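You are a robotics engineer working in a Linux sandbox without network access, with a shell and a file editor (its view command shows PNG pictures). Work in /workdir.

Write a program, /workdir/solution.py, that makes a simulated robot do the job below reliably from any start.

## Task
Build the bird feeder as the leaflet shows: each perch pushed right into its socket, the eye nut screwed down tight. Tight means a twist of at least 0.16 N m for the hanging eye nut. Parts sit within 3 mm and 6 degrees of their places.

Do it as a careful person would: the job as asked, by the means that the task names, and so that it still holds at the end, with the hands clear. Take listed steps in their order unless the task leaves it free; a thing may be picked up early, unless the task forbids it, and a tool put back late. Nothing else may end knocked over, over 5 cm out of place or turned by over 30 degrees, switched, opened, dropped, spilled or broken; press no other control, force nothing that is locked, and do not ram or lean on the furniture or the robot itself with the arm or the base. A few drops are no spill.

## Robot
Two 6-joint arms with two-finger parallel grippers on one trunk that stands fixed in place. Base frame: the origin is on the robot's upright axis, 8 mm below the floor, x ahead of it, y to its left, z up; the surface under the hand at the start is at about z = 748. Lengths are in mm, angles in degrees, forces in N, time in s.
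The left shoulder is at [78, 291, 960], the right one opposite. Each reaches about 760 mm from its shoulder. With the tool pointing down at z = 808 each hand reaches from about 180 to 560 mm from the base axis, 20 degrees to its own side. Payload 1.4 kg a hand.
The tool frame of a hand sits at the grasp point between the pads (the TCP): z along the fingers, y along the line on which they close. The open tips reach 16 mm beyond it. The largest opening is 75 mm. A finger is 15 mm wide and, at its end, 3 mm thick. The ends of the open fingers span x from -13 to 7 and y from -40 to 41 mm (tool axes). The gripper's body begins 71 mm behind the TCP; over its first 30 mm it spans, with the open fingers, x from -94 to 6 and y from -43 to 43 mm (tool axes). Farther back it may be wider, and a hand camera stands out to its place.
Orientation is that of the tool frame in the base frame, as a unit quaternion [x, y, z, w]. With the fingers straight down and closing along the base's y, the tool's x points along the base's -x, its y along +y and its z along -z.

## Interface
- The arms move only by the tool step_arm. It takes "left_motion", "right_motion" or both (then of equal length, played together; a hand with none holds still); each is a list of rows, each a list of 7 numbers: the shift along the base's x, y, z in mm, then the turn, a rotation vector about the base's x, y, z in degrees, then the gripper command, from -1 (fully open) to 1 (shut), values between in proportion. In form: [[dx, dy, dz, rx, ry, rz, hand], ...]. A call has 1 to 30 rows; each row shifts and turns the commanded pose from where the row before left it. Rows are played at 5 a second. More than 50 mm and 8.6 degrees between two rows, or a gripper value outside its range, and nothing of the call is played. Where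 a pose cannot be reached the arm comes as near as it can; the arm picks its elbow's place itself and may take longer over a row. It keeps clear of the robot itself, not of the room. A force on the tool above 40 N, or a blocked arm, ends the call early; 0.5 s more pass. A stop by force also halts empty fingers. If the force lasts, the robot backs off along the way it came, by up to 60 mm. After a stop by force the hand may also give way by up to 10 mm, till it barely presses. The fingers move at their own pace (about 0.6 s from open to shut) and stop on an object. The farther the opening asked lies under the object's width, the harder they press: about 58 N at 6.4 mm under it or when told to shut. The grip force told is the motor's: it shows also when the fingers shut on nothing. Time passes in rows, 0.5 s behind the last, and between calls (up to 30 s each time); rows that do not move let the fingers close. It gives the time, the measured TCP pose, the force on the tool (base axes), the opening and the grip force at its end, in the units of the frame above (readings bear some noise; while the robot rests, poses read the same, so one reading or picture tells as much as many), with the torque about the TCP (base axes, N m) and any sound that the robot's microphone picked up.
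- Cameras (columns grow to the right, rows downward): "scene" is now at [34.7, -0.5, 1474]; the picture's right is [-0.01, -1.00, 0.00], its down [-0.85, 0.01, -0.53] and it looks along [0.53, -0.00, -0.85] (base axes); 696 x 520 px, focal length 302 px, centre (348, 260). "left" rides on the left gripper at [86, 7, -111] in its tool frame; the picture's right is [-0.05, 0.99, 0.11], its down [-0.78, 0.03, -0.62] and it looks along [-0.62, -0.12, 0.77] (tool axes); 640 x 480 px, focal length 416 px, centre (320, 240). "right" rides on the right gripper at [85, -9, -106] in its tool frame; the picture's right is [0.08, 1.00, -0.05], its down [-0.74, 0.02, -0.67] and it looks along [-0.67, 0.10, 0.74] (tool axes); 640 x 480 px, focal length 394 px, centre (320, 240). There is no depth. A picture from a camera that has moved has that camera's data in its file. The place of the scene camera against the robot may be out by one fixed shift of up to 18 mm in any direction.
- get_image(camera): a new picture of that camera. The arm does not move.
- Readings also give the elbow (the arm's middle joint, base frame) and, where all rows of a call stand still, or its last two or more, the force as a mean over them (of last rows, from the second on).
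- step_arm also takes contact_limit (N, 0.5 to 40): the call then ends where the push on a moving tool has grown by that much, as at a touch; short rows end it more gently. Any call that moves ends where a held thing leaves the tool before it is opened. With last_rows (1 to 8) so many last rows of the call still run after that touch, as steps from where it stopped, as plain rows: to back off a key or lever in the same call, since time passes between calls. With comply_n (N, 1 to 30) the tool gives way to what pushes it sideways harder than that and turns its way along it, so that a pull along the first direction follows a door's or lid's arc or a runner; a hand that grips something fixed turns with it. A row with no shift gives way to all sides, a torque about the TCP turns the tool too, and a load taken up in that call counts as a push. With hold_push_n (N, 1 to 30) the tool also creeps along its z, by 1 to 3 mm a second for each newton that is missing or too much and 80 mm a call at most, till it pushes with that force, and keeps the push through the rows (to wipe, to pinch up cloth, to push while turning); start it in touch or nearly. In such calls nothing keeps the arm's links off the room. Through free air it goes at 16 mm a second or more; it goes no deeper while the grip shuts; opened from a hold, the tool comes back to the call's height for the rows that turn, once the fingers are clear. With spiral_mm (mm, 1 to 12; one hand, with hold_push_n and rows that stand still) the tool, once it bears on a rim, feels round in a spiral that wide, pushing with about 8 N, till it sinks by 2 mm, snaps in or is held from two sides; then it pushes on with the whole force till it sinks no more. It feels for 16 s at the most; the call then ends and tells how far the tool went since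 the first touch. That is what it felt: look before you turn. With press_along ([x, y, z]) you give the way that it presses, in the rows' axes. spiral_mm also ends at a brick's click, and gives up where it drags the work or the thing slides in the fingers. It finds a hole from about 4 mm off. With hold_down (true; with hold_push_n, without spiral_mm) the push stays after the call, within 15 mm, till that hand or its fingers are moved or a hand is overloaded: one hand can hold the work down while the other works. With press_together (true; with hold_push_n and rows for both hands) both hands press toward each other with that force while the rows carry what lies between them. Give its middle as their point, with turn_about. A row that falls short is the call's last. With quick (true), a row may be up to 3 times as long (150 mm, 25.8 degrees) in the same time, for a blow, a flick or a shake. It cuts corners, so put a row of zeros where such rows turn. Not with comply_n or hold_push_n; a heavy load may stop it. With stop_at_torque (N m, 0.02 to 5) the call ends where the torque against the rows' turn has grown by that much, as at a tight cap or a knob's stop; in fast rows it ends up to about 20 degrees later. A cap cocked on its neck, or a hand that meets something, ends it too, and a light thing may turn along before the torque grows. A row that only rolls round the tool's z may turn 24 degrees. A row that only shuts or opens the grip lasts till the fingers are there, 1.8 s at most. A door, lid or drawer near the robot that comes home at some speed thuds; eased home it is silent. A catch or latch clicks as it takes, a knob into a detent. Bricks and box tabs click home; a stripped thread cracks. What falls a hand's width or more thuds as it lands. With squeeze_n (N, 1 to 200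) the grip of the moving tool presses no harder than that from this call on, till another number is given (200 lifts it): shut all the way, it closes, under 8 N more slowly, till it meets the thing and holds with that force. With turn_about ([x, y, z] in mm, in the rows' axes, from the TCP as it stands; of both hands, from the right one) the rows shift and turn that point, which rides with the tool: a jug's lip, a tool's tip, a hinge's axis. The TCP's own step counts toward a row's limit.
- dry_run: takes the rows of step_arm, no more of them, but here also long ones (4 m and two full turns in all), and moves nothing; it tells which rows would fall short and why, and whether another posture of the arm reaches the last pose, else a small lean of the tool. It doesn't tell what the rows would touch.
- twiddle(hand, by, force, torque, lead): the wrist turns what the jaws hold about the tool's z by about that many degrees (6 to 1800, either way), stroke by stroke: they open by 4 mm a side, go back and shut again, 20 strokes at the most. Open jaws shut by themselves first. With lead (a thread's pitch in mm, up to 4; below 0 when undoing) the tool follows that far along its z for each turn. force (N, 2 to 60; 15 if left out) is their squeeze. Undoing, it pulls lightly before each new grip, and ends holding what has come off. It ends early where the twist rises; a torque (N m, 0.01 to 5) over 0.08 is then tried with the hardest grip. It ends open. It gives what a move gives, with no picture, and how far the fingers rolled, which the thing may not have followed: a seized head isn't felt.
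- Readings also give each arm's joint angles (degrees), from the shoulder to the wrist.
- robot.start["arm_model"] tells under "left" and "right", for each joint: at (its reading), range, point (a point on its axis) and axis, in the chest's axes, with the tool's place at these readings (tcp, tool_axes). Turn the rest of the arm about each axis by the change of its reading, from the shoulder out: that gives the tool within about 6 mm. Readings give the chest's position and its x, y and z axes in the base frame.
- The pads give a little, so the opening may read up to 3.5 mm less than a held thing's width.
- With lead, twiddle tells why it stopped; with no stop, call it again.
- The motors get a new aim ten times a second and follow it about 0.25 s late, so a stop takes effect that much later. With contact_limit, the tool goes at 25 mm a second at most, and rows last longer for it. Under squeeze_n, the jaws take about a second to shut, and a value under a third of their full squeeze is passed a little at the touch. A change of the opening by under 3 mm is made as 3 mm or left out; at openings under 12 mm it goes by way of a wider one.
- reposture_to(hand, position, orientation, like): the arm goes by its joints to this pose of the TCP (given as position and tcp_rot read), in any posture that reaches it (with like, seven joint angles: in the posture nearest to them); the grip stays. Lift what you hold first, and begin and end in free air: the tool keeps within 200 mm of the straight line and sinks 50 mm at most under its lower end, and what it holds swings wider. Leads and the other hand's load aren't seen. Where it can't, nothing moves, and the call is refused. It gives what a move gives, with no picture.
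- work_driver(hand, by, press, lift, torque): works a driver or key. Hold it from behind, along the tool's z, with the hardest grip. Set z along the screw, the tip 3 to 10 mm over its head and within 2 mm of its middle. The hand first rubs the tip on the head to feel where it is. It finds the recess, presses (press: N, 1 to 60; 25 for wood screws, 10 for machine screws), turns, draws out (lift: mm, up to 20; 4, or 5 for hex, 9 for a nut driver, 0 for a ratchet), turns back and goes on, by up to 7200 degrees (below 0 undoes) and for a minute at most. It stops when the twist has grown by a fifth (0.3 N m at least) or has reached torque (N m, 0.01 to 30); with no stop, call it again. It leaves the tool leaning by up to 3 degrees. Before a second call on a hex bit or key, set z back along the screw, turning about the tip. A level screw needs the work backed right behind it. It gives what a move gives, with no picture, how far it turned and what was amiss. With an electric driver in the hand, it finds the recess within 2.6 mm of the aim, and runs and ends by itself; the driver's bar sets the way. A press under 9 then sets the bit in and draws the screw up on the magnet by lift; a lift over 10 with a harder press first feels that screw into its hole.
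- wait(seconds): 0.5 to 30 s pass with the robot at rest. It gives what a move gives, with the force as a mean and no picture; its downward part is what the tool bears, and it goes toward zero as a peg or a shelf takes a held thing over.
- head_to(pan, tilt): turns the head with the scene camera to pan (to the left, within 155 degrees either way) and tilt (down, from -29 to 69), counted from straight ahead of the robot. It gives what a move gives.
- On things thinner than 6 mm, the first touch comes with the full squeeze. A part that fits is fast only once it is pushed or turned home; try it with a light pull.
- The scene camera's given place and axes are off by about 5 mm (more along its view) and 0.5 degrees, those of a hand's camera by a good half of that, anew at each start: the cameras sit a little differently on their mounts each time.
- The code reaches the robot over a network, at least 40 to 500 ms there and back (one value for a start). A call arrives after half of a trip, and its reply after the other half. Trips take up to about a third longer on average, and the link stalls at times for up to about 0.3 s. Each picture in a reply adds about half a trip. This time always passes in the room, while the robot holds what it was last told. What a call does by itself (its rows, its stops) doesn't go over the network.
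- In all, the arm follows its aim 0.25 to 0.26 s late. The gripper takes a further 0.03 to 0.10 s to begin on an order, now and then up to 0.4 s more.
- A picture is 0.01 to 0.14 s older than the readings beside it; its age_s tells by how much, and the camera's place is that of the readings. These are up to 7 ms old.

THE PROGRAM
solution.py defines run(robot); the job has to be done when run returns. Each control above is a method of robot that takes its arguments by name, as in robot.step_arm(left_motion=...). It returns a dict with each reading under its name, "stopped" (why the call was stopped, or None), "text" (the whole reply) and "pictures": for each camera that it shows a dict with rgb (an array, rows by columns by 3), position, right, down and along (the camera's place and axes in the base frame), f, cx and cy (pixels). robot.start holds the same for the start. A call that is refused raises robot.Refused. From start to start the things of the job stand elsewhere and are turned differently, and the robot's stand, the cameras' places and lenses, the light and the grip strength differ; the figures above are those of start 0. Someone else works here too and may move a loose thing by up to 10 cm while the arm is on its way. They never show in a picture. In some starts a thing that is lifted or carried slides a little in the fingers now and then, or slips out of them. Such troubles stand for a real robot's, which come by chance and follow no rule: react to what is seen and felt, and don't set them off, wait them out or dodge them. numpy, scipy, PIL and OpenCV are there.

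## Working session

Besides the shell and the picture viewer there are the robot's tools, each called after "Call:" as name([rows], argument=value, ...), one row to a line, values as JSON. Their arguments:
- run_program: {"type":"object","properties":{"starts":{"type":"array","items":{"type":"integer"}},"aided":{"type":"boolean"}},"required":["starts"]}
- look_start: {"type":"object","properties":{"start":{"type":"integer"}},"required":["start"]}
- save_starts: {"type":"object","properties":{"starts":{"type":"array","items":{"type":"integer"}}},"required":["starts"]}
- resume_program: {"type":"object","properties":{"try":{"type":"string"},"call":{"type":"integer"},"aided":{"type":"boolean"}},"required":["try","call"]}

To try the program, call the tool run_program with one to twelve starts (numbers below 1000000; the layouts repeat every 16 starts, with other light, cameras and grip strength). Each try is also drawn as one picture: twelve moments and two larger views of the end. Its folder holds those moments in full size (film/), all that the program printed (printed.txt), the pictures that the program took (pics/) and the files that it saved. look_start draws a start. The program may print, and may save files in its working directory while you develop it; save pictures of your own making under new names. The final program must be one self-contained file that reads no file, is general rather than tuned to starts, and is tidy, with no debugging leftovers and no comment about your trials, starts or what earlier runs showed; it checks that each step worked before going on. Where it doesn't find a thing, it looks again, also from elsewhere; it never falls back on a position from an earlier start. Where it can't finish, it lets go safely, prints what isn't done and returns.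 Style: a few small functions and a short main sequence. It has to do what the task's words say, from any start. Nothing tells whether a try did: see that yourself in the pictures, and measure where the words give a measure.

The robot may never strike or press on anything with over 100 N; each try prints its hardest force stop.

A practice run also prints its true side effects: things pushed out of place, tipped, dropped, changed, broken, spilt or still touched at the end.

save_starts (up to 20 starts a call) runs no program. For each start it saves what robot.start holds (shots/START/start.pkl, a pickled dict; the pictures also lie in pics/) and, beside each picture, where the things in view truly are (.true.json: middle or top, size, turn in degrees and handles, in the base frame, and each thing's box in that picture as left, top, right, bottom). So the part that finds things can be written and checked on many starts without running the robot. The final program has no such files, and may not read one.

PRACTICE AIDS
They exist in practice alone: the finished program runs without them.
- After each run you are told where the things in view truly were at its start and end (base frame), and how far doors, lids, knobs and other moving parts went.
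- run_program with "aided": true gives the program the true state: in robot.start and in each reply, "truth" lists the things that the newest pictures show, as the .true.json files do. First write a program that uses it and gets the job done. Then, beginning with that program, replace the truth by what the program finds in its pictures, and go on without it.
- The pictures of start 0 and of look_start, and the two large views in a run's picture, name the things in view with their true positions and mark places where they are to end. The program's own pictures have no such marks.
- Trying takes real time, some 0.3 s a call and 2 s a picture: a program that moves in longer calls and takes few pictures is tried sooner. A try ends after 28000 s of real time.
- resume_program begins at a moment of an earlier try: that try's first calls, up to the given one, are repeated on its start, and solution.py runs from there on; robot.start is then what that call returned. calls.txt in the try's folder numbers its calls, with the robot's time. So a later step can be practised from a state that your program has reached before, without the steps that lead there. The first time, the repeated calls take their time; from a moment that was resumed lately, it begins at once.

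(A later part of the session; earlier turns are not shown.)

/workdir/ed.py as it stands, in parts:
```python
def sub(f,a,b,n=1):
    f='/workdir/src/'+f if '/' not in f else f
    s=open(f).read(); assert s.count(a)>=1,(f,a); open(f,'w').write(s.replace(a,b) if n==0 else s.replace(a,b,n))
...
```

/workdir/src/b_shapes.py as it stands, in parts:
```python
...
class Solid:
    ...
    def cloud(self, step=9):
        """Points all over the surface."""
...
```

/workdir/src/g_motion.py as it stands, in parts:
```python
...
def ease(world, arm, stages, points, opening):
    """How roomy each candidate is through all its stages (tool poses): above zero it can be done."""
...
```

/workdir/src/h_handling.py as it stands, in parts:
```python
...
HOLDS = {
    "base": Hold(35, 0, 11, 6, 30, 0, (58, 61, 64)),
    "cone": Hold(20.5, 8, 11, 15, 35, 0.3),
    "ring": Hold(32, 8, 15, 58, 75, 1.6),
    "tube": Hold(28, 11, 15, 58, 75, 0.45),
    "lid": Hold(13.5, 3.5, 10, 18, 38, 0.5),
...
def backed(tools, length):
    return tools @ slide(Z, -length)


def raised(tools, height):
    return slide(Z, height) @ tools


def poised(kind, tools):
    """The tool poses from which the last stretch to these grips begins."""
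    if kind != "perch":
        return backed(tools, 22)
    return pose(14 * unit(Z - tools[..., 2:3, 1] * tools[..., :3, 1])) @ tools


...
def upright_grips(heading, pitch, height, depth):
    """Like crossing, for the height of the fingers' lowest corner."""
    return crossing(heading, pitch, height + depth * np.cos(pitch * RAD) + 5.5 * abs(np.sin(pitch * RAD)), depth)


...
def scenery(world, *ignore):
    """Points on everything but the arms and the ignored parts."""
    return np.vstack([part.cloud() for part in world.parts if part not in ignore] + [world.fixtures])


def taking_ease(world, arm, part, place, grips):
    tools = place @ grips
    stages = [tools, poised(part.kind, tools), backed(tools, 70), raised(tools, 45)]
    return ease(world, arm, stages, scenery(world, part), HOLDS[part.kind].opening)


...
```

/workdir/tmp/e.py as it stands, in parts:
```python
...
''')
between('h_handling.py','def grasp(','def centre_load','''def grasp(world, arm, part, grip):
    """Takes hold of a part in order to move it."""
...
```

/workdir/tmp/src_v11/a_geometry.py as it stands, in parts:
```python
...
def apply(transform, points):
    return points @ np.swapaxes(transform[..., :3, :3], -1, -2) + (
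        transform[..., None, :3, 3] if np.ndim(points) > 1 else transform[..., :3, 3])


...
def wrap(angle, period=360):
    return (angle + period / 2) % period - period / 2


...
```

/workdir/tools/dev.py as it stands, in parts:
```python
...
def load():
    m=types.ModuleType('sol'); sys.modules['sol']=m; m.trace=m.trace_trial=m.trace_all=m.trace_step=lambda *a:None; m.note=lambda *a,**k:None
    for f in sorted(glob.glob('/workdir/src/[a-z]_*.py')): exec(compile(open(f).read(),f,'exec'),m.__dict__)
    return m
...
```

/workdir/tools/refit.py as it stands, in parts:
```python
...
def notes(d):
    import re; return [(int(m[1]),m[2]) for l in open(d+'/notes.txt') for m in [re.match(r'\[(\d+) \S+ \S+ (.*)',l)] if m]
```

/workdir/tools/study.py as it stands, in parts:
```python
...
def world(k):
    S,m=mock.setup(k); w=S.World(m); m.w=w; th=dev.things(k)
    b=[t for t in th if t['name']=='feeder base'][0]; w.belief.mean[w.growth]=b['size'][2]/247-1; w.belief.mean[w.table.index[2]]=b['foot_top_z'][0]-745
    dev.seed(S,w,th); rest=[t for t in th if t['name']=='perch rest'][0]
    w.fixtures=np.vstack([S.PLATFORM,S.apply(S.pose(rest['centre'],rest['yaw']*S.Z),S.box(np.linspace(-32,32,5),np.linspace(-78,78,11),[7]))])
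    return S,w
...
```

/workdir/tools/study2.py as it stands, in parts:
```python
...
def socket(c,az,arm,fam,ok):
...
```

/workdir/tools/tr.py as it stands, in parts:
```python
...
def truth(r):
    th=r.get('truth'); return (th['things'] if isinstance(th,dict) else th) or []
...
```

View /workdir/tmp/m.png

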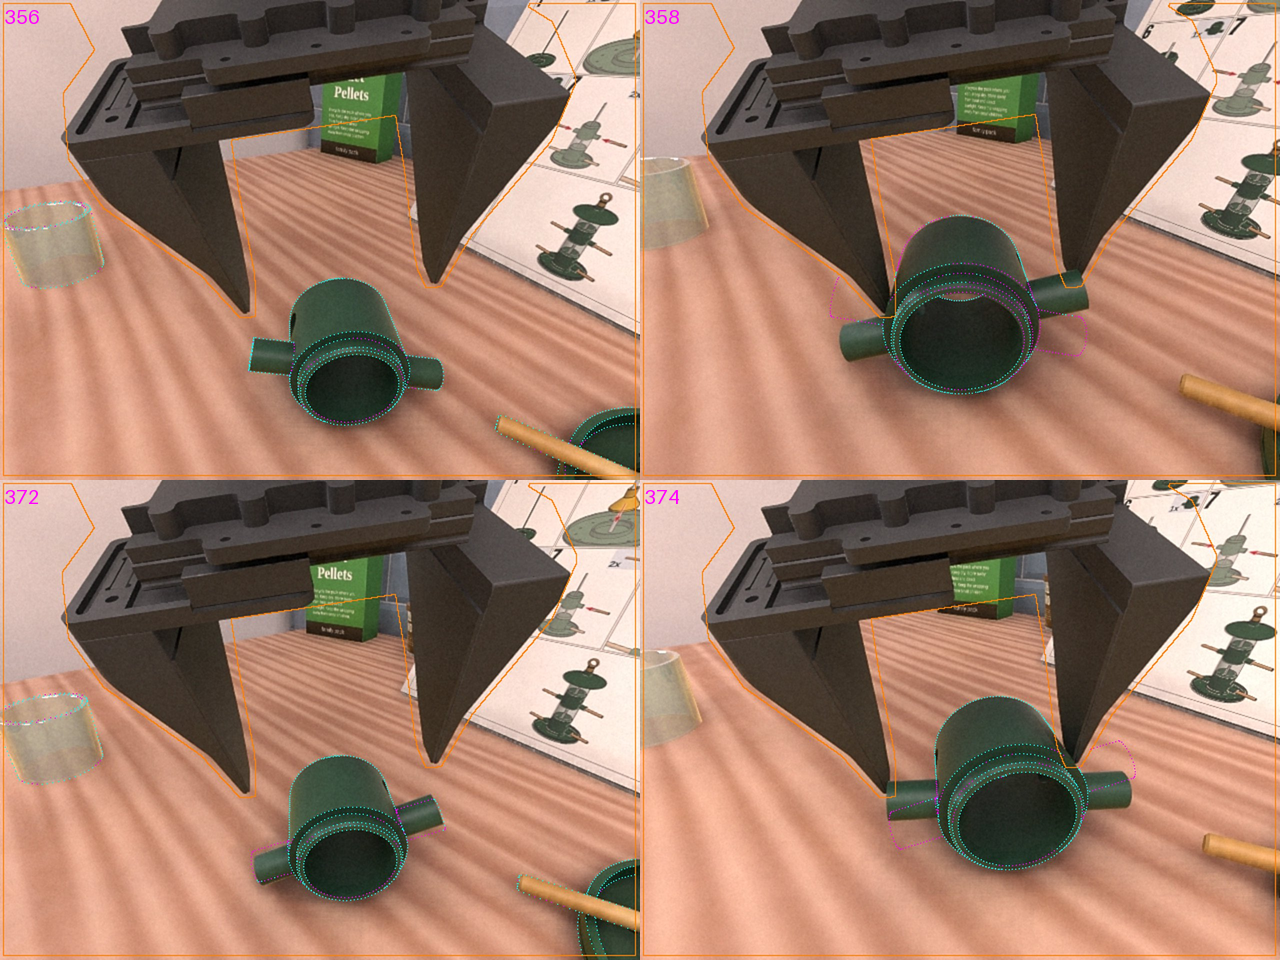

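```bash
cd /workdir && export OMP_NUM_THREADS=1 PYTHONPATH=$PYTHONPATH:/workdir; python - <<'E'
from ed import *
sub('h_handling.py','height + depth * np.cos(pitch * RAD) +','height + depth * abs(np.cos(pitch * RAD)) +')
sub('h_handling.py','''    tools = place @ grips
    stages = [tools, poised(part.kind, tools), backed(tools, 70), raised(tools, 45)]
    return ease(world, arm, stages, scenery(world, part), HOLDS[part.kind].opening)''','''    tools, points = place @ grips, scenery(world, part)
    if part.kind == "ring" and place[2, 2] < 0.7:
        points = np.vstack([points] + [apply(place, socket.cloud(4) * world.scale) for socket in SHAPES["ring"][1:]])
    stages = [tools, poised(part.kind, tools), backed(tools, 70), raised(tools, 45)]
    return ease(world, arm, stages, points, HOLDS[part.kind].opening)''')
import pickle,numpy as np
p,q=[pickle.load(open(f'/workdir/tmp/wr_{t}.pkl','rb')) for t in 'pq']
for a,b in zip(p,q):
    if abs(a[4]-b[4]).max()>2.5 and a[3]<4: print(*a[:2],a[3],a[4].round(0),b[4].round(0))
E
```

```text
/036_start28 304 0 [ 0. -0. -1. -0.] [ 4. 18.  0. -3.]
/036_start28 307 1 [ 1. -1. -1. -0.] [ 3.  7. -1.  1.]
/036_start28 311 2 [ 0. -1. -1. -1.] [ 2.  6. -1. -0.]
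/036_start28 316 3 [ 0. -1. -1. -1.] [ 2.  5. -2. -0.]
/036_start29 134 1 [-1.  1. -3. -0.] [-3. -4. -1.  0.]
/036_start29 138 2 [-1.  1. -0.  1.] [-3. -3. -0.  1.]
/036_start29 143 3 [-1.  1. -1.  0.] [-3. -3. -1.  1.]
/036_start29 316 0 [-0.  1.  0. -1.] [-1. -3.  6. -3.]
/036_start29 319 1 [-1.  1. -0. -1.] [-3. -5.  6. 10.]
/036_start29 324 2 [-0.  0. -1. -1.] [-1. -5.  5.  9.]
/036_start29 330 3 [-0.  1. -1. -1.] [-2. -6.  4. 10.]
/041_start66 349 3 [ 9.  1. -3. -2.] [10. -4. -2. -3.]
044_start114 267 0 [ 1.  3. 10. -3.] [ 3.  7.  5. -4.]
044_start114 270 1 [ -1.  -4.  11. -14.] [  6.   8.   8. -16.]
044_start114 278 2 [ -1.  -3.  11. -11.] [  5.   8.   8. -17.]
044_start114 285 3 [ 1. -3. 12. -7.] [ 5.  9.  5. -0.]
```

```bash
cd /workdir && export OMP_NUM_THREADS=1 PYTHONPATH=$PYTHONPATH:/workdir; cat > tmp/s7.py <<'E'
import sys; sys.path.insert(0,'/workdir/tools')
from refit import *; from tr import truth
for d in sorted(glob.glob('/workdir/runs/0[34]*')):
    if not os.path.exists(d+'/views.pkl'): continue
    L=log(d); g=[n for n,t in notes(d) if t.startswith('grip perch')]
    if not g: continue
    T=[t for n,c,k,r in L if n<g[0]-1 for t in truth(r)]
    rest=[t for t in T if t['name']=='perch rest']
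    if not rest: continue
    P={}
    for t in T:
        if t['name']=='wooden perch': P.setdefault(tuple(np.round(np.array(t['centre'][:2])/18)),[]).append((int(S.wrap(t['yaw']-rest[0]['yaw'],180)),int(np.diff(t['foot_top_z'])[0])))
    odd=[sorted(set(v)) for v in P.values() if max(abs(a) for a,b in v)>5 or max(b for a,b in v)>10]
    if odd: print(d[-12:],int(d.split('start')[1])%16,odd)
E
python tmp/s7.py; cat src/l_detect.py | sed -n 1,195p
```

```text
/036_start29 13 [[(-10, 8)]]
/036_start34 2 [[(-15, 20), (-11, 14)]]
/041_start66 2 [[(-11, 14)]]
/041_start77 13 [[(-10, 8), (-10, 24)]]
044_start114 2 [[(-12, 20), (-11, 14)]]
# ---------------------------------------------------------------- finding loose parts

# Weights on log RGB that give about 1 for a part against the table, the least that they give, and the range of the
# part's brightness against the table. The clear tubes look bluer than a deep brown table and greener than a pale one.
TINTS = {
    "base": ([(-2, 2, 0)], 0.4, -9, 0.1),
    "roof": ([(-2, 2, 0)], 0.4, -9, 0.1),
    "ring": ([(-2, 2, 0)], 0.4, -9, -0.25),
    "lid": ([(1.6, -1.6, 0)], 0.42, -9, 0),
    "cone": ([(0.7, 1, -1.7)], -0.1, -0.2, 9),
    "tube": ([(-3, -0.4, 3), (-12, 16, -4.5)], 0.3, -0.35, 9),
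    "nut": ([(1.2, 1, -2.2)], 0.1, -9, 0.15),
    "perch": ([(0, 0.7, 0.7)], 0, -0.5, 9),
}
ODDNESS = np.float32([(-6.6, 6.6, 0), (1.65, 1.65, -3.3), (0, 2.3, 0)])


def over_rest(world, point):
    """Whether a point is over the perches' rest; until that is mapped, any point may be."""
    return world.rest is None or (abs(apply(inv(world.rest), point)) < (30, 85, 99)).all()


def centroid(polygon):
    moments = cv2.moments(polygon)
    return np.array([moments["m10"], moments["m01"]]) / (moments["m00"] + 1e-9)


def overlap(first, second, excused=0):
    common = cv2.intersectConvexConvex(first, second)[0]
    return common / max(cv2.contourArea(first) + cv2.contourArea(second) - common - excused, common + 1e-9)


class Scan:
    """A view seen as patches that stand out from the table, whose grain is taken out of the picture."""

    def __init__(self, view):
        self.view, self.world, self.camera = view, view.world, view.camera.pose()
        self.plane = np.r_[np.c_[view.focal * np.eye(2), view.centre], [Z]] @ (inv(self.camera) @ self.world.table.pose())[:3, [0, 1, 3]]
        tones, free = np.log(cv2.GaussianBlur(view.rgb.astype(np.float32), (0, 0), 0.8) + 8), self.open_to_sight()
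        spots = box(np.arange(200, 800, 7), np.arange(-600, 601, 7), [1])
        spots = spots[(spots @ self.world.area.T).max(1) < 40]
        spots = spots[sample(np.pad(np.float32(free[1:-1, 1:-1]), 1), self.pixels(spots[None]))[0] > 0.9]
        self.tones = None
        if len(spots) > 60:
            tones -= np.median(sample(tones, self.pixels(spots[None]))[0], 0)
            self.table = norm(np.diff(tones), axis=2) < 0.25
            if self.world.grain is None:
                self.world.grain = self.grain(tones, spots)
            self.tones = tones - self.bare_table(tones, free & self.table & (tones[..., 1] > -0.35))
            self.oddness = np.sqrt(cv2.GaussianBlur(((self.tones @ ODDNESS.T) ** 2).sum(2), (0, 0), 0.8))
            self.backdrop = cv2.dilate(self.wider_than(np.uint8(self.oddness > 0.35), 65), np.ones((3, 3), np.uint8)) > 0

    def pixels(self, spots):
        image = spots @ self.plane.T
        return image[..., :2] / np.maximum(image[..., 2:], 1e-3)

    def grain(self, tones, spots):
        """The direction in which the table's colour changes least."""
        ways = spin(Z, np.arange(0, 180, 0.5))[:, None, :3, 0]
        ahead, behind = (sample(tones, self.pixels(spots + length * ways)) for length in (12, -12))
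        return ways[np.minimum(norm(ahead - behind, axis=2), 0.15).mean(1).argmin(), 0]

    def bare_table(self, tones, bare):
        """The table's own colour at each pixel: the mean of the bare table along the grain."""
        layers = np.dstack([tones, bare]) * bare[..., None]
        total = sum(cv2.warpPerspective(layers, self.plane @ (np.eye(3) + np.outer(length * self.world.grain, Z)) @ inv(self.plane),
                                        bare.shape[::-1]) for length in np.r_[-75:-20:10, 25:80:10])
        return total[..., :3] / (total[..., 3:] + 0.2)

    def silhouette(self, kind, place):
        cloud = CLOUDS[kind][CLOUDS[kind][:, 2] < (12 if kind == "base" else 99)] * self.world.scale
        return cv2.convexHull(self.view.project(apply(inv(self.camera) @ place, cloud)).clip(-3000, 3000).astype(np.float32))

    def filled(self, polygon, growth=0):
        mask = cv2.fillConvexPoly(np.zeros(self.view.rgb.shape[:2], np.uint8), np.rint(polygon).astype(np.int32), 1)
        return cv2.dilate(mask, np.ones((2 * growth + 1,) * 2, np.uint8)) > 0

    def open_to_sight(self, *ignore):
        """The pixels that neither the robot nor a known part covers."""
        covered = [self.filled(self.silhouette(part.kind, part.pose()), 1) for part in self.world.parts if part not in ignore]
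        return np.isinf(self.view.robot_depth) & ~np.any(covered, 0)

    def wider_than(self, cue, width):
        """What is left of a cue where things narrower than so many millimetres are taken out."""
        size = int(width * self.view.focal / (origin(self.camera)[2] - self.world.level)) | 1
        return cv2.morphologyEx(cue, cv2.MORPH_OPEN, np.ones((size, size), np.uint8))

    def likeness(self, kind):
        likeness = (self.tones @ np.float32(TINTS[kind][0]).T).max(2)
        return likeness - self.wider_than(likeness, 12) if kind == "perch" else likeness

    def presence(self, part):
        """How well a part stands out where it is believed to be; None if that can't be seen."""
        polygon = self.silhouette(part.kind, part.pose())
        inside, around = (self.filled(polygon, growth) & self.open_to_sight(part) for growth in (0, 7))
        if self.tones is None or inside.sum() < 0.7 * cv2.contourArea(polygon) + 5 or around.sum() < inside.sum() + 20:
            return None
        return max(np.clip(cue[inside], 0, 1).mean() - np.clip(np.median(cue[around & ~inside]), 0, 1)
                   for cue in (self.likeness(part.kind), self.oddness))

    def on_plane(self, pixel, height):
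        ray = self.camera[:3, :3] @ np.r_[(pixel - self.view.centre) / self.view.focal, 1]
        return origin(self.camera) + ray * (self.world.level + height - origin(self.camera)[2]) / min(ray[2], -1e-3)

    def patches(self, kind):
        """The outlines and the strength of patches that have about a part's colour and size and lie on the table."""
        likeness, free, (_, least, darkest, brightest) = self.likeness(kind), self.open_to_sight(), TINTS[kind]
        cues = likeness, likeness * ~self.backdrop, self.oddness, self.oddness * ~self.backdrop
        for mask in [cue > level for cue in cues for level in (0.25, 0.37, 0.55, 0.8, 1.1)]:
            for contour in cv2.findContours(np.uint8(mask & free), cv2.RETR_LIST, cv2.CHAIN_APPROX_SIMPLE)[0]:
                if cv2.contourArea(contour, oriented=True) > -12:
                    continue
                polygon = cv2.convexHull(np.float32(contour + [(0.5, 0), (-0.5, 0), (0, 0.5), (0, -0.5)]).reshape(-1, 2))
                spot = self.on_plane(centroid(polygon), 15)
                expected = self.silhouette(kind, pose(spot - 15 * Z) @ stances(self.world, kind)[0])
                if 180 < spot[0] < 900 and abs(spot[1]) < 700 and 0.35 < cv2.contourArea(polygon) / (cv2.contourArea(expected) + 1) < 2.2:
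                    inside, around = self.filled(polygon), self.filled(polygon, 6) & ~self.filled(polygon, 2)
                    strength = min(likeness[inside].mean(), 1)
                    if (strength > least and darkest < np.median(self.tones[inside, 1]) < brightest
                            and free[inside].mean() > 0.8 and self.table[around].mean() > 0.4):
                        yield polygon, strength

    def stances(self, kind):
        """Parts are taken to have fallen over only once the work has begun."""
        return stances(self.world, kind)[:None if self.world.stack else 1]

    def covers(self, kind, polygon):
        """Poses in which a part lies centred on a patch."""
        lift = (REST_HEIGHT - 4) * (kind == "perch" and over_rest(self.world, self.on_plane(centroid(polygon), REST_HEIGHT)))
        for stance in self.stances(kind):
            height = apply(stance, CLOUDS[kind])[:, 2].clip(0, 58).mean() + lift
            spot = self.on_plane(centroid(polygon), height)
            for yaw in range(0, 360, 15) if stance[2, 2] < 0.7 else range(0, 180, {"ring": 10, "perch": 5}.get(kind, 180)):
                place = pose(spot + (lift - height) * Z, yaw * Z) @ stance
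                yield pose(spot - self.on_plane(centroid(self.silhouette(kind, place)), height)) @ place

    def completed(self, kind, polygon, place):
        """The best overlap with a patch, and the pose for it, if the rest of the part may lie where it can't be made out."""
        blind, trials = (self.backdrop | ~self.open_to_sight()) & ~self.filled(polygon), []
        for shifted in pose(box(range(-14, 15, 7), range(-14, 15, 7), [0])) @ place:
            silhouette = self.silhouette(kind, shifted)
            trials.append((overlap(polygon, silhouette, 0.7 * np.count_nonzero(blind & self.filled(silhouette))), shifted))
        return max(trials, key=lambda trial: trial[0])

    def candidates(self, kind):
        """For the best patches, a score and the pose in which a part covers them best."""
        found, best = [], []
        for polygon, strength in self.patches(kind):
            bonus = (0.5 if kind == "perch" else 0.3) * strength
            for place in self.covers(kind, polygon):
                found.append((overlap(polygon, self.silhouette(kind, place)) + bonus, bonus, polygon, place))
        for score, bonus, polygon, place in sorted(found, key=lambda entry: -entry[0]):
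            if score > 0.65 and len(best) < 6 * len(self.stances(kind)) and all(
                    norm(origin(place) - origin(other)) > 20 or place[:3, 2] @ other[:3, 2] < 0.7 for _, other in best):
                score, place = self.completed(kind, polygon, place)
                best.append((score + bonus, place))
        return best


def in_row(world, place, others):
    """Whether another perch lies beside this place, as they do on their rest."""
    return any(abs(local[0, 0]) > 0.94 and abs(local[0, 3]) < 20 and abs(abs(local[1, 3]) - 36) < 8
               for local in [inv(place) @ other for other in others + [perch.pose() for perch in world.loose("perch")]])


def sighted(view, part, place):
    """Tells the belief that a part lies on the table in the direction in which a camera sees this place."""
    part.lay(place, 4)
    part.scatter(100)
    ray = unit(apply(inv(place), origin(view.camera.pose())))
    view.world.belief.tighten(relative_jacobian(view, part)[:3], (np.eye(3) - np.outer(ray, ray)) / 12)


def detect(view, part, standard):
    """Searches a picture for a missing part. It is taken to be at the best patch, if that is up to the standard."""
    world, scan, trials = view.world, Scan(view), []
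    before, candidates = world.belief.state(), scan.candidates(part.kind) if scan.tones is not None else []
    for score, place in candidates:
        if part.kind == "perch" and not in_row(world, place, [other for _, other in candidates]):
            score -= 0.3
        sighted(view, part, place)
        world.parts.append(part)
        trials.append((score + (fit(view, part) or 0), part.nominal, world.belief.state()))
        trace_trial(view, part, score, trials[-1][0] - score)
        world.parts.remove(part)
        world.belief.restore(before)
    score, part.nominal, state = max(trials, key=lambda trial: trial[0], default=(0, part.nominal, None))
    if score > standard + 0.4 * (view.camera is world.head and len(scan.stances(part.kind)) > 1):
        world.belief.restore(state)
        part.scatter(3, 6)
        world.missing.remove(part)
        world.parts.append(part)
        note("found", part.kind, score, origin(part.pose()))
```

```bash
cd /workdir && wc -l src/*.py && diff -r tmp/src_v11 src -x __pycache__
```

```text
   118 src/a_geometry.py
   143 src/b_shapes.py
   102 src/c_belief.py
   165 src/d_arm.py
   221 src/e_vision.py
    99 src/f_world.py
   296 src/g_motion.py
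   348 src/h_handling.py
   106 src/i_stack.py
   252 src/j_perch.py
    99 src/k_nut.py
   195 src/l_detect.py
    62 src/m_survey.py
    97 src/z_main.py
  2303 total
diff -r -x __pycache__ tmp/src_v11/b_shapes.py src/b_shapes.py
72c72
< ROD_TOP, SOCKET_HEIGHT, SOCKET_MOUTH, SOCKET_FLOOR, PERCH_HALF, EYE_HEIGHT = 247, 15.7, 48, 30, 35, 28.5
---
> ROD_TOP, SOCKET_HEIGHT, SOCKET_MOUTH, SOCKET_FLOOR, PERCH_HALF, EYE_HEIGHT = 245.3, 15.7, 48, 30, 35, 28.5
80c80
<              Solid([(0, 3.9), (3, 3.9), (3, 229), (2.7, 229.5), (2.7, ROD_TOP), (0, ROD_TOP)])],
---
>              Solid([(0, 3.9), (3, 3.9), (3, 228), (2.7, 228.5), (2.7, ROD_TOP - 1.2), (1.7, ROD_TOP), (0, ROD_TOP)])],
diff -r -x __pycache__ tmp/src_v11/d_arm.py src/d_arm.py
119c119,120
<         self.slack = np.clip(self.slack - (joints - self.joints), -BACKLASH, BACKLASH)
---
>         slack = np.clip(self.slack - (joints - self.joints), -BACKLASH, BACKLASH)
>         self.belief.cov[self.play, self.play] += np.square(0.6 * (slack - self.slack))
122c123
<         self.joints = joints
---
>         self.joints, self.slack = joints, slack
diff -r -x __pycache__ tmp/src_v11/e_vision.py src/e_vision.py
38c38
<         """The rows of the part's edges that should show in this picture."""
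---
>         """The rows of the part's edges that should show in this picture. The tips of thin parts count thrice."""
57c57,58
<         return np.repeat(rows, keep * (1 + 2 * (part.kind == "perch") * (abs(rows[:, 0]) > PERCH_HALF - 2)), 0)
---
>         tips = abs(rows[:, 0]) > PERCH_HALF - 2 if part.kind == "perch" else rows[:, 2] * rows[:, 9] > ROD_TOP - 2
>         return np.repeat(rows, keep * (1 + 2 * tips), 0)
diff -r -x __pycache__ tmp/src_v11/f_world.py src/f_world.py
71c71
< def seek(views, parts, unsettle, doubts):
---
> def seek(views, parts, unsettle, doubts, judge=None):
79c79
<         share = np.maximum(shares, CHANCE_FIT).mean()
---
>         share = judge() if judge else np.maximum(shares, CHANCE_FIT).mean()
diff -r -x __pycache__ tmp/src_v11/g_motion.py src/g_motion.py
97c97
<             kind = Slip if "left the tool" in reason else Crowded if "other arm" in reason else Trouble
---
>             kind = Slip if "left the tool" in reason else Crowded if "other arm" in reason + reply["text"] else Trouble
189c189,193
<     """Goes straight to a tool pose, to within a few millimetres."""
---
>     """Goes straight to a tool pose, to within a few millimetres. An idle arm that proves to be in the way is parked."""
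>     if world.other(arm).grip:
>         with suppress(Crowded):
>             return play(world, {arm: led(arm, straight(arm, tool, pace))[0]})
>         hover(world, world.other(arm), polite=False)
diff -r -x __pycache__ tmp/src_v11/h_handling.py src/h_handling.py
52c52
<     return crossing(heading, pitch, height + depth * np.cos(pitch * RAD) + 5.5 * abs(np.sin(pitch * RAD)), depth)
---
>     return crossing(heading, pitch, height + depth * abs(np.cos(pitch * RAD)) + 5.5 * abs(np.sin(pitch * RAD)), depth)
94c94,96
<     tools = place @ grips
---
>     tools, points = place @ grips, scenery(world, part)
>     if part.kind == "ring" and place[2, 2] < 0.7:
>         points = np.vstack([points] + [apply(place, socket.cloud(4) * world.scale) for socket in SHAPES["ring"][1:]])
96c98
<     return ease(world, arm, stages, scenery(world, part), HOLDS[part.kind].opening)
---
>     return ease(world, arm, stages, points, HOLDS[part.kind].opening)
281c283,284
<     """Looks with both hands at the feeder, and at the load, which may have slid."""
---
>     """Looks with both hands at the feeder, and at the load, which may have slid or swung in the jaws."""
>     load, views = arm.load, [world.view(eye) for eye in (arm, world.other(arm))]
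283,284c286,288
<     def unsettle(doubt):
<         arm.load.loosen(doubt * IN_HAND)
---
>     def unsettle(doubt, swing=0):
>         world.belief.mean[load.index] += swing * inv(adjoint(slide(Z, -10) @ load.local()))[:, 4]
>         load.loosen(doubt * IN_HAND)
287c291,294
<     views = [world.view(eye) for eye in (arm, world.other(arm))]
---
>     def judge():
>         edges = {view: view.edges(load) for view in views}
>         return 0.13 + np.mean([agreement(view, load, rows) if len(rows) else 0 for view, rows in edges.items()])
> 
290,291c297,298
<     if arm.load.kind == "perch":
<         seek(views[::-1], [arm.load], unsettle, (0.3, 2, 5) if len(views[1].edges(arm.load)) > 60 else [0.3])
---
>     if load.kind != "perch":
>         seek(views, [load], unsettle, (0.3, 2, 5))
293c300,301
<         seek(views, [arm.load], unsettle, (0.3, 2, 5))
---
>         swings = (0, 4, -8, 14, -18, 24) if len(views[1].edges(load)) > 60 else [0]
>         seek(views[::-1], [load], lambda swing: unsettle(2.5 if swing else 0.3, swing), swings, judge)
297c305
< def line_up(world, arm, place, lead, way, tolerance):
---
> def line_up(world, arm, place, lead, way):
300c308,309
<         settle(world, arm, carrying(arm, slide(way, -5) @ place()), 1.3)
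---
>         if settle(world, arm, carrying(arm, slide(way, -5) @ place()), 1.3) > 7:
>             raise Trouble(f"the {arm.name} hand is held back")
304c313
<         if norm(np.cross(miss, way)) < tolerance * (1 + attempt / 4):
---
>         if norm(np.cross(miss, way)) < 1.2 + 0.3 * attempt:
308,309c317,318
< def enter(world, arm, place, lead, way, tolerance):
<     """Feels the load, lead point first, into an opening that it meets at place() on its way."""
---
> def enter(world, arm, place, lead, way, proof=0):
>     """Feels the load, lead point first, into an opening that it meets at place(), and as a proof so much deeper."""
315c324
<         line_up(world, arm, place, lead, way, tolerance)
---
>         line_up(world, arm, place, lead, way)
329c338,341
<                 if advance() @ way > 2.5:
---
>                 if proof:
>                     glide(world, arm, carrying(arm, slide(way, 7 + proof) @ place()), 4)
>                     note("proof", advance() @ way)
>                 if advance() @ way > 2.5 + proof:
diff -r -x __pycache__ tmp/src_v11/i_stack.py src/i_stack.py
4c4
< SEATS = (0, 3.9, 4.7, 55.9, 99.3, 150.5, 192.8, 199.3, ROD_TOP - 8)
---
> SEATS = (0, 3.9, 4.7, 55.9, 99.3, 150.5, 192.8, 199.3, 239)
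22c22,23
<     keep_out = body_cloud(arm, tools)
---
>     body = body_cloud(arm, tools)
>     keep_out = np.vstack([body, body - 20 * unit(origin(arm.mount) * Y)])
28,31c29,31
< def station(world, arm, height, turn):
<     """The load's pose at a height on the rod, provided that the hand can still take it all the way down."""
<     lowest = carrying(arm, rod_stages(world, arm.load.kind)[-1] @ turn)
<     if ease(world, arm, [lowest[None]], scenery(world, arm.load), arm.opening) < -2 - world.retries:
---
> def check_room(world, arm, place, points, tolerance):
>     """Makes sure that the hand can still take its load to this place."""
>     if ease(world, arm, [carrying(arm, place)[None]], points, arm.opening) < -tolerance - 1.5 * world.retries:
32a33,37
> 
> 
> def station(world, arm, height, turn):
>     """The load's pose at a height on the rod, provided that it can still go all the way down."""
>     check_room(world, arm, rod_stages(world, arm.load.kind)[-1] @ turn, scenery(world, arm.load), 1)
35a41,50
> def sink(world, arm, tool):
>     """Takes the load down the rod bit by bit, as long as the hand follows."""
>     drop = origin(arm.pose())[2] - origin(tool)[2]
>     for goal in raised(tool, np.linspace(drop, 0, int(abs(drop) / 35) + 2)[1:]):
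>         glide(world, arm, goal, 15)
>         note("sink", origin(goal) - origin(arm.pose()))
>         if norm(origin(goal) - origin(arm.pose())) > 12:
>             raise Trouble(f"the {arm.load.kind} is caught on the rod")
> 
> 
47c62
<         glide(world, arm, aside @ carrying(arm, station(world, arm, seat + 32, turn)), 15)
---
>         sink(world, arm, aside @ carrying(arm, station(world, arm, seat + 32, turn)))
50c65
<     enter(world, arm, lambda: station(world, arm, meeting, turn), BORES.get(kind, 0) * Z, -Z, 1.2)
---
>     enter(world, arm, lambda: station(world, arm, meeting, turn), BORES.get(kind, 0) * Z, -Z, 6 * (meeting > seat + 20))
53c68
<             glide(world, arm, carrying(arm, station(world, arm, seat + 10, turn)), 15)
---
>             sink(world, arm, carrying(arm, station(world, arm, seat + 10, turn)))
diff -r -x __pycache__ tmp/src_v11/j_perch.py src/j_perch.py
130c130,132
<     glide(world, arm, carrying(arm, in_socket(world, facing(world, socket), PERCH_TRAVEL + 12) @ turn), 8)
---
>     before = in_socket(world, facing(world, socket), PERCH_TRAVEL + 12) @ turn
>     check_room(world, arm, before, crowd, 3)
>     glide(world, arm, carrying(arm, before), 8)
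197c199
<               turn[0, :3] * PERCH_HALF * world.scale, facing(world, socket)[:3, 0], 1.2)
---
>               turn[0, :3] * PERCH_HALF * world.scale, facing(world, socket)[:3, 0])
```

```bash
cd /workdir && cat src/h_handling.py
```

```text
# ---------------------------------------------------------------- taking and placing parts

# How a part is held: the fingertips' height, how much higher they may be at full stretch, how deep they reach past
# its axis, its width, the jaws' opening around it, its weight, and how far the fingers lean while it is built in.
Hold = namedtuple("Hold", "height headroom depth width opening weight pitches", defaults=[(46, 52, 55, 58, 61, 64)])
HOLDS = {
    "base": Hold(35, 0, 11, 6, 30, 0, (58, 61, 64)),
    "cone": Hold(20.5, 8, 11, 15, 35, 0.3),
    "ring": Hold(32, 8, 15, 58, 75, 1.6),
    "tube": Hold(28, 11, 15, 58, 75, 0.45),
    "lid": Hold(13.5, 3.5, 10, 18, 38, 0.5),
    "roof": Hold(23, 5, 11, 23, 43, 0.8),
    "nut": Hold(3.5, 0, 8, 20, 62, 0.6, (60, 68, 76)),
    "perch": Hold(0, 0, 6.5, 8, 19, 0.05, (16, 24, 32, 40)),
}
# The turns of a part that make no difference to its place.
TURNS = {kind: spin(Z, np.arange(0, 360, 10)) for kind in SHAPES} | {
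    "ring": spin(Z, (0, 180)), "perch": (spin(X, np.arange(0, 360, 15))[:, None] @ spin(Z, (0, 180))).reshape(-1, 4, 4)}
# The height, tilt and roll with which parts can rest on the table.
STANCES = {"nut": [(13.9, 106, 0)], "perch": [(4, 0, 0)], "cone": [(0, 0, 0), (20.1, 112, 0)],
           "tube": [(0, 0, 0), (28.9, 90, 0)], "ring": [(0, 0, 0), (28.8, 90, -22), (28.8, 90, 22)]}
IN_HAND = np.array([1.3, 1.3, 1.3, 2.5, 2.5, 2.5])


def backed(tools, length):
    return tools @ slide(Z, -length)


def raised(tools, height):
    return slide(Z, height) @ tools


def poised(kind, tools):
    """The tool poses from which the last stretch to these grips begins."""
    if kind != "perch":
        return backed(tools, 22)
    return pose(14 * unit(Z - tools[..., 2:3, 1] * tools[..., :3, 1])) @ tools


def carrying(arm, place):
    """The tool pose at which the arm's load is at this place."""
    return place @ inv(arm.load.local())


def crossing(heading, pitch, height, depth):
    """Tool poses whose fingers cross a part's z axis at this height and end so deep behind it."""
    return slide(Z, height) @ aimed(heading, pitch) @ slide(Z, depth - 16)


def upright_grips(heading, pitch, height, depth):
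    """Like crossing, for the height of the fingers' lowest corner."""
    return crossing(heading, pitch, height + depth * abs(np.cos(pitch * RAD)) + 5.5 * abs(np.sin(pitch * RAD)), depth)


def building_grips(world, kind):
    """Tool poses in a part's frame: a row for each of its turns, a column for each style of grip."""
    height, depth = HOLDS[kind].height * world.scale, HOLDS[kind].depth
    offset, pitch = grid({"ring": np.arange(-90, 90, 10), "perch": (-15, -10, -4, 4)}.get(kind, [0]), HOLDS[kind].pitches)
    if kind == "perch":
        return TURNS[kind][:, None] @ slide(X, offset) @ crossing(0, pitch, height, depth)
    return TURNS[kind][:, None] @ (crossing if kind == "nut" else upright_grips)(offset, pitch, height, depth)


def carrying_grips(world, part, stretch):
    """Tool poses in the frame of a part that is only to be shifted; with stretch they reach farther but are less sure."""
    if part.kind == "nut":
        heading, pitch = grid((-15, 0, 15, 75, 105, 165, 180, 195, 255, 285) if stretch else (90, 270), (0, 20, 35, 45, 50))
        middle = slide(Y, (-22 + 14 * abs(np.sin(heading * RAD))) * world.scale)
        return inv(stances(world, "nut")[0]) @ middle @ upright_grips(heading, pitch, 1, 8)
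    if part.kind == "perch":
        return crossing(*grid((0, 180), (50, 56, 62) if stretch else (0, 20, 40)), 0, 7)
    hold = HOLDS[part.kind]
    pitches = (-112, -90, -55, -40, 40, 52, 62, 90, 112) if tipped(part) else (0, 20, 40, 52, *range(56, 68, 1 if stretch else 4))
    height, depth = hold.height + stretch * hold.headroom, hold.depth + stretch * (6 - hold.depth)
    return upright_grips(*grid(np.arange(0, 360, 10), pitches), height * world.scale, depth)


def stances(world, kind):
    """The poses in which a part can rest on the table at its origin: the usual one, then those after a fall."""
    heights, tilts, rolls = np.transpose(STANCES.get(kind, [(0, 0, 0)]))
    return slide(Z, heights * world.scale) @ spin(X, tilts) @ spin(Z, rolls)


def tipped(part):
    return part.pose()[2, 2] < 0.7


def scenery(world, *ignore):
    """Points on everything but the arms and the ignored parts."""
    return np.vstack([part.cloud() for part in world.parts if part not in ignore] + [world.fixtures])


def taking_ease(world, arm, part, place, grips):
    tools, points = place @ grips, scenery(world, part)
    if part.kind == "ring" and place[2, 2] < 0.7:
        points = np.vstack([points] + [apply(place, socket.cloud(4) * world.scale) for socket in SHAPES["ring"][1:]])
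    stages = [tools, poised(part.kind, tools), backed(tools, 70), raised(tools, 45)]
    return ease(world, arm, stages, points, HOLDS[part.kind].opening)


def placing_poses(stages, grips):
    """The tool poses that take a part through its stages and then leave it."""
    return [stage @ grips for stage in stages] + [backed(stages[-1] @ grips, 70)]


def wanted_grips(world, arm, kind, stages, points):
    """The grips with which an arm can take a part through these stages, and how easily."""
    grips = building_grips(world, kind)
    worth = ease(world, arm, placing_poses(stages, grips.reshape(-1, 4, 4)), points, HOLDS[kind].opening)
    worth = worth.reshape(len(grips), -1).max(0)
    return grips[:, worth > 0].reshape(-1, 4, 4), np.tile(worth[worth > 0], len(grips))


def best_turn(world, arm, stages, grip, points):
    """The turn of the load with which it goes through its stages most easily."""
    turns = TURNS[arm.load.kind]
    return turns[ease(world, arm, placing_poses(stages, turns @ grip), points, HOLDS[arm.load.kind].opening).argmax()]


def best_grip(world, part, place, wanted):
    """Score, arm and grip for taking a part from a place. wanted gives each arm's grips and their worth."""
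    best = 0, None, None
    for arm, (grips, worth) in wanted.items():
        if len(grips):
            if part.kind == "perch" and origin(place)[2] < world.level + 9:
                grips = backed(grips, 5.6 / np.maximum(-(place @ grips)[:, 2, 2], 0.6))
            taking = taking_ease(world, arm, part, place, grips)
            score = np.minimum(taking, worth) + 0.1 * (taking + worth) * (np.minimum(taking, worth) > 0)
            score *= world.whims(len(score))
            if score.max() > best[0]:
                best = score.max(), arm, grips[score.argmax()]
    return best


def free_places(world, part, count):
    """Some poses in which the part could lie on the table, well away from everything else."""
    spots = box(np.arange(240, 700, 10), np.arange(-500, 501, 10), [0])
    radius = np.ptp(CLOUDS[part.kind], axis=0).max() / 2
    gaps = cKDTree(scenery(world, part)[:, :2]).query(spots[:, :2])[0] - radius
    spots = spots[(gaps > 22) & (((spots + Z) @ world.area.T).max(1) < -radius / 2)]
    if not len(spots):
        return []
    places = world.table.pose() @ pose(world.rng.choice(spots, count), np.outer(world.rng.uniform(0, 360, count), Z))
    return places @ world.rng.choice(stances(world, part.kind)[:None if tipped(part) else 1], count)


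def confirm(world, arm, part, parts):
    """Fits the parts to a new picture, and makes sure of the one that is about to be taken."""
    view, before = world.view(arm), world.belief.state()
    if (fit_all(view, parts)[part] or 0) < 0.72 and part in world.loose():
        world.belief.restore(before)
        share = seek([view], [part], lambda doubt: part.scatter(doubt, doubt), (1, 9))
        if share < 0.55 + 0.14 * (part.kind == "perch") / (1 + world.retries):
            world.lose(part)
            detect(view, part, 1.8)
            glide(world, arm, raised(arm.pose(), 30))
            raise Trouble(f"the {part.kind} is not where it was")


def clasp(world, arm, part, grip, squeeze):
    """Shuts the jaws on a part; grip is the tool's pose in the part's frame."""
    arm.grip, loose = HOLDS[part.kind].opening, part in world.loose()
    travel(world, arm, arm.solve(backed(part.pose() @ grip, 70))[0])
    if loose and part.kind == "perch":
        part.lay(part.pose(), 2)
    elif loose:
        part.scatter(2, 4)
    confirm(world, arm, part, world.parts)
    settle(world, arm, poised(part.kind, part.pose() @ grip), 3)
    confirm(world, arm, part, [part])
    reached = settle(world, arm, part.pose() @ grip) < 4.5
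    if reached:
        on_table = apply(arm.pose(), FINGER[0].corners)[:, 2].min() < world.level + 3
        if on_table:
            bear(world, {arm: -2 * Z}, 2)
        set_jaws(world, arm, 0, squeeze_n=squeeze)
        if on_table:
            bear(world, {arm: 0}, 2)
    note("grip", part.kind, arm.opening, difference(part.pose() @ grip, arm.pose()))
    if not reached or arm.opening < HOLDS[part.kind].width * world.scale - 4:
        let_go(world, arm, part.kind)
        if loose or reached and part not in world.stack:
            world.lose(part)
        raise Trouble(f"the jaws missed the {part.kind}")


def let_go(world, arm, kind):
    arm.lag.carry(0)
    bear(world, {arm: 0}, 3)
    set_jaws(world, arm, HOLDS[kind].opening)
    glide(world, arm, backed(arm.pose(), 70))


def grasp(world, arm, part, grip):
    """Takes hold of a part in order to move it."""
    tool = part.pose() @ grip
    make_way(world, world.other(arm), body_cloud(arm, [tool, backed(tool, 70), raised(tool, 45)]))
    clasp(world, arm, part, grip, 40 if part.kind == "perch" else 25)
    part.put(arm, part.pose(), IN_HAND)
    arm.load = part
    arm.lag.carry(HOLDS[part.kind].weight)
    centre_load(arm)


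def lift(world, arm):
    """Draws the load out of a socket, up off the rod, or just clear of the table."""
    offset = origin(arm.load.pose()) - world.stack[0].point(0, 0, ROD_TOP + 25)
    if arm.load.kind == "perch" and norm(offset[:2]) < 95 and origin(arm.load.pose())[2] > world.level + 12:
        glide(world, arm, slide(unit(offset * (1, 1, 0)), 100 - norm(offset[:2])) @ arm.pose(), 4)
    if offset[2] < 0:
        glide(world, arm, raised(arm.pose(), -offset[2] if norm(offset[:2]) < 25 else 45))


def centre_load(arm):
    """Tells the belief that jaws which shut across their load keep its axis in the plane midway between them."""
    local, axis = arm.load.local(), X if arm.load.kind == "perch" else Z
    points = np.outer(origin(inv(local)) @ axis + np.array([-30, 30]), axis)
    jacobian = np.zeros((2, len(arm.belief.mean)))
    jacobian[:, arm.load.index] = np.c_[[local[1, :3]] * 2, np.cross(points, local[1, :3]) * RAD]
    if abs(local[1, :3] @ axis) < 0.7:
        arm.belief.observe(jacobian, -apply(local, points)[:, 1], (1, 1))


def release(world, arm, place, parent=None, spread=None):
    """Lets go of the load, which is then at about this place, on another part or on the table."""
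    part, arm.load = arm.load, None
    if parent:
        part.put(parent, place, spread)
    else:
        part.lay(place, 3)
    let_go(world, arm, part.kind)


def set_down(world, arm, place):
    """Puts the load down at a place on the table."""
    make_way(world, world.other(arm), body_cloud(arm, [carrying(arm, place), backed(carrying(arm, place), 70)]))
    travel(world, arm, arm.solve(carrying(arm, raised(place, 45)))[0])
    look(world, arm)
    glide(world, arm, carrying(arm, raised(place, -2)), 5)
    release(world, arm, place)
    look(world, arm)


def relay(world, part, rating):
    """Carries a part to the place on the table that rating likes best."""
    for stretch in (0, 1, 1.3):
        grips = carrying_grips(world, part, stretch)
        scores = {arm: taking_ease(world, arm, part, part.pose(), grips) for arm in world.arms}
        easiest = np.max(list(scores.values()))
        if easiest > 0:
            break
    takers = {arm: (grips[score > 0], 12 * score[score > 0] / easiest) for arm, score in scores.items()}
    plans = []
    for place in free_places(world, part, 400):
        score, arm, grip = best_grip(world, part, place, takers)
        if score > 0:
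            plans.append((min(score, rating(place)) * (1 + 2 * (place[2, 2] > 0.7)), arm, grip, place))
        if sum(plan[0] > 6 for plan in plans) > 8:
            break
    score, arm, grip, place = max(plans, key=lambda plan: plan[0], default=[0] * 4)
    if score <= 0:
        raise Trouble(f"there is no way to shift the {part.kind}")
    note("RELAY", part.kind, score, arm.name, origin(place), azimuth(place[:3, 0]), len(plans))
    grasp(world, arm, part, grip)
    lift(world, arm)
    set_down(world, arm, place)


def fetch(world, part, wanted):
    """Gets a part into a hand by one of the wanted grips, by way of another place if need be."""
    for _ in range(3):
        score, arm, grip = best_grip(world, part, part.pose(), wanted)
        if score > 0:
            note("FETCH", part.kind, score, arm.name, azimuth((part.pose() @ grip)[:3, 2]), np.arccos(-grip[2, 2]) / RAD)
            grasp(world, arm, part, grip)
            lift(world, arm)
            return arm, grip
        relay(world, part, lambda place: best_grip(world, part, place, wanted)[0])
    raise Trouble(f"the {part.kind} cannot be taken the right way")


def watch(world, arm):
    """Looks with both hands at the feeder, and at the load, which may have slid or swung in the jaws."""
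    load, views = arm.load, [world.view(eye) for eye in (arm, world.other(arm))]

    def unsettle(doubt, swing=0):
        world.belief.mean[load.index] += swing * inv(adjoint(slide(Z, -10) @ load.local()))[:, 4]
        load.loosen(doubt * IN_HAND)
        centre_load(arm)

    def judge():
        edges = {view: view.edges(load) for view in views}
        return 0.13 + np.mean([agreement(view, load, rows) if len(rows) else 0 for view, rows in edges.items()])

    if not seek_stack(world, views):
        raise Trouble("the feeder is not where it was")
    if load.kind != "perch":
        seek(views, [load], unsettle, (0.3, 2, 5))
    else:
        swings = (0, 4, -8, 14, -18, 24) if len(views[1].edges(load)) > 60 else [0]
        seek(views[::-1], [load], lambda swing: unsettle(2.5 if swing else 0.3, swing), swings, judge)
    note("watch", world.belief.mean[arm.load.index])


def line_up(world, arm, place, lead, way):
    """Brings the load to 5 mm short of place(), until its lead point is seen to lie on the line along way."""
    for attempt in range(6):
        if settle(world, arm, carrying(arm, slide(way, -5) @ place()), 1.3) > 7:
            raise Trouble(f"the {arm.name} hand is held back")
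        watch(world, arm)
        miss = apply(place(), lead) - apply(arm.load.pose(), lead)
        note("line up", miss)
        if norm(np.cross(miss, way)) < 1.2 + 0.3 * attempt:
            break


def enter(world, arm, place, lead, way, proof=0):
    """Feels the load, lead point first, into an opening that it meets at place(), and as a proof so much deeper."""

    def advance():
        return apply(arm.load.pose(), lead) - apply(place(), lead)

    for _ in range(5):
        line_up(world, arm, place, lead, way)
        settle(world, arm, carrying(arm, slide(way, 2.5) @ place()), tries=1)
        note("thrust", advance() @ way)
        for radius in (2, 4):
            bear(world, {arm: 2 * way}, 3)
            note("pressed", advance() @ way)
            if advance() @ way < 4:
                stir(world, arm, way, radius)
            bear(world, {arm: 0}, 2)
            note("entered", advance() @ way, advance())
            if advance() @ way > 3.3:
                watch(world, arm)
                if norm(np.cross(advance(), way)) > 7:
                    break
                if proof:
                    glide(world, arm, carrying(arm, slide(way, 7 + proof) @ place()), 4)
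                    note("proof", advance() @ way)
                if advance() @ way > 2.5 + proof:
                    return
        glide(world, arm, slide(way, -6 - advance() @ way) @ arm.pose(), 4)
        world.stack[0].scatter(0.5)
        watch(world, arm)
    raise Trouble(f"the {arm.load.kind} does not go in")
```

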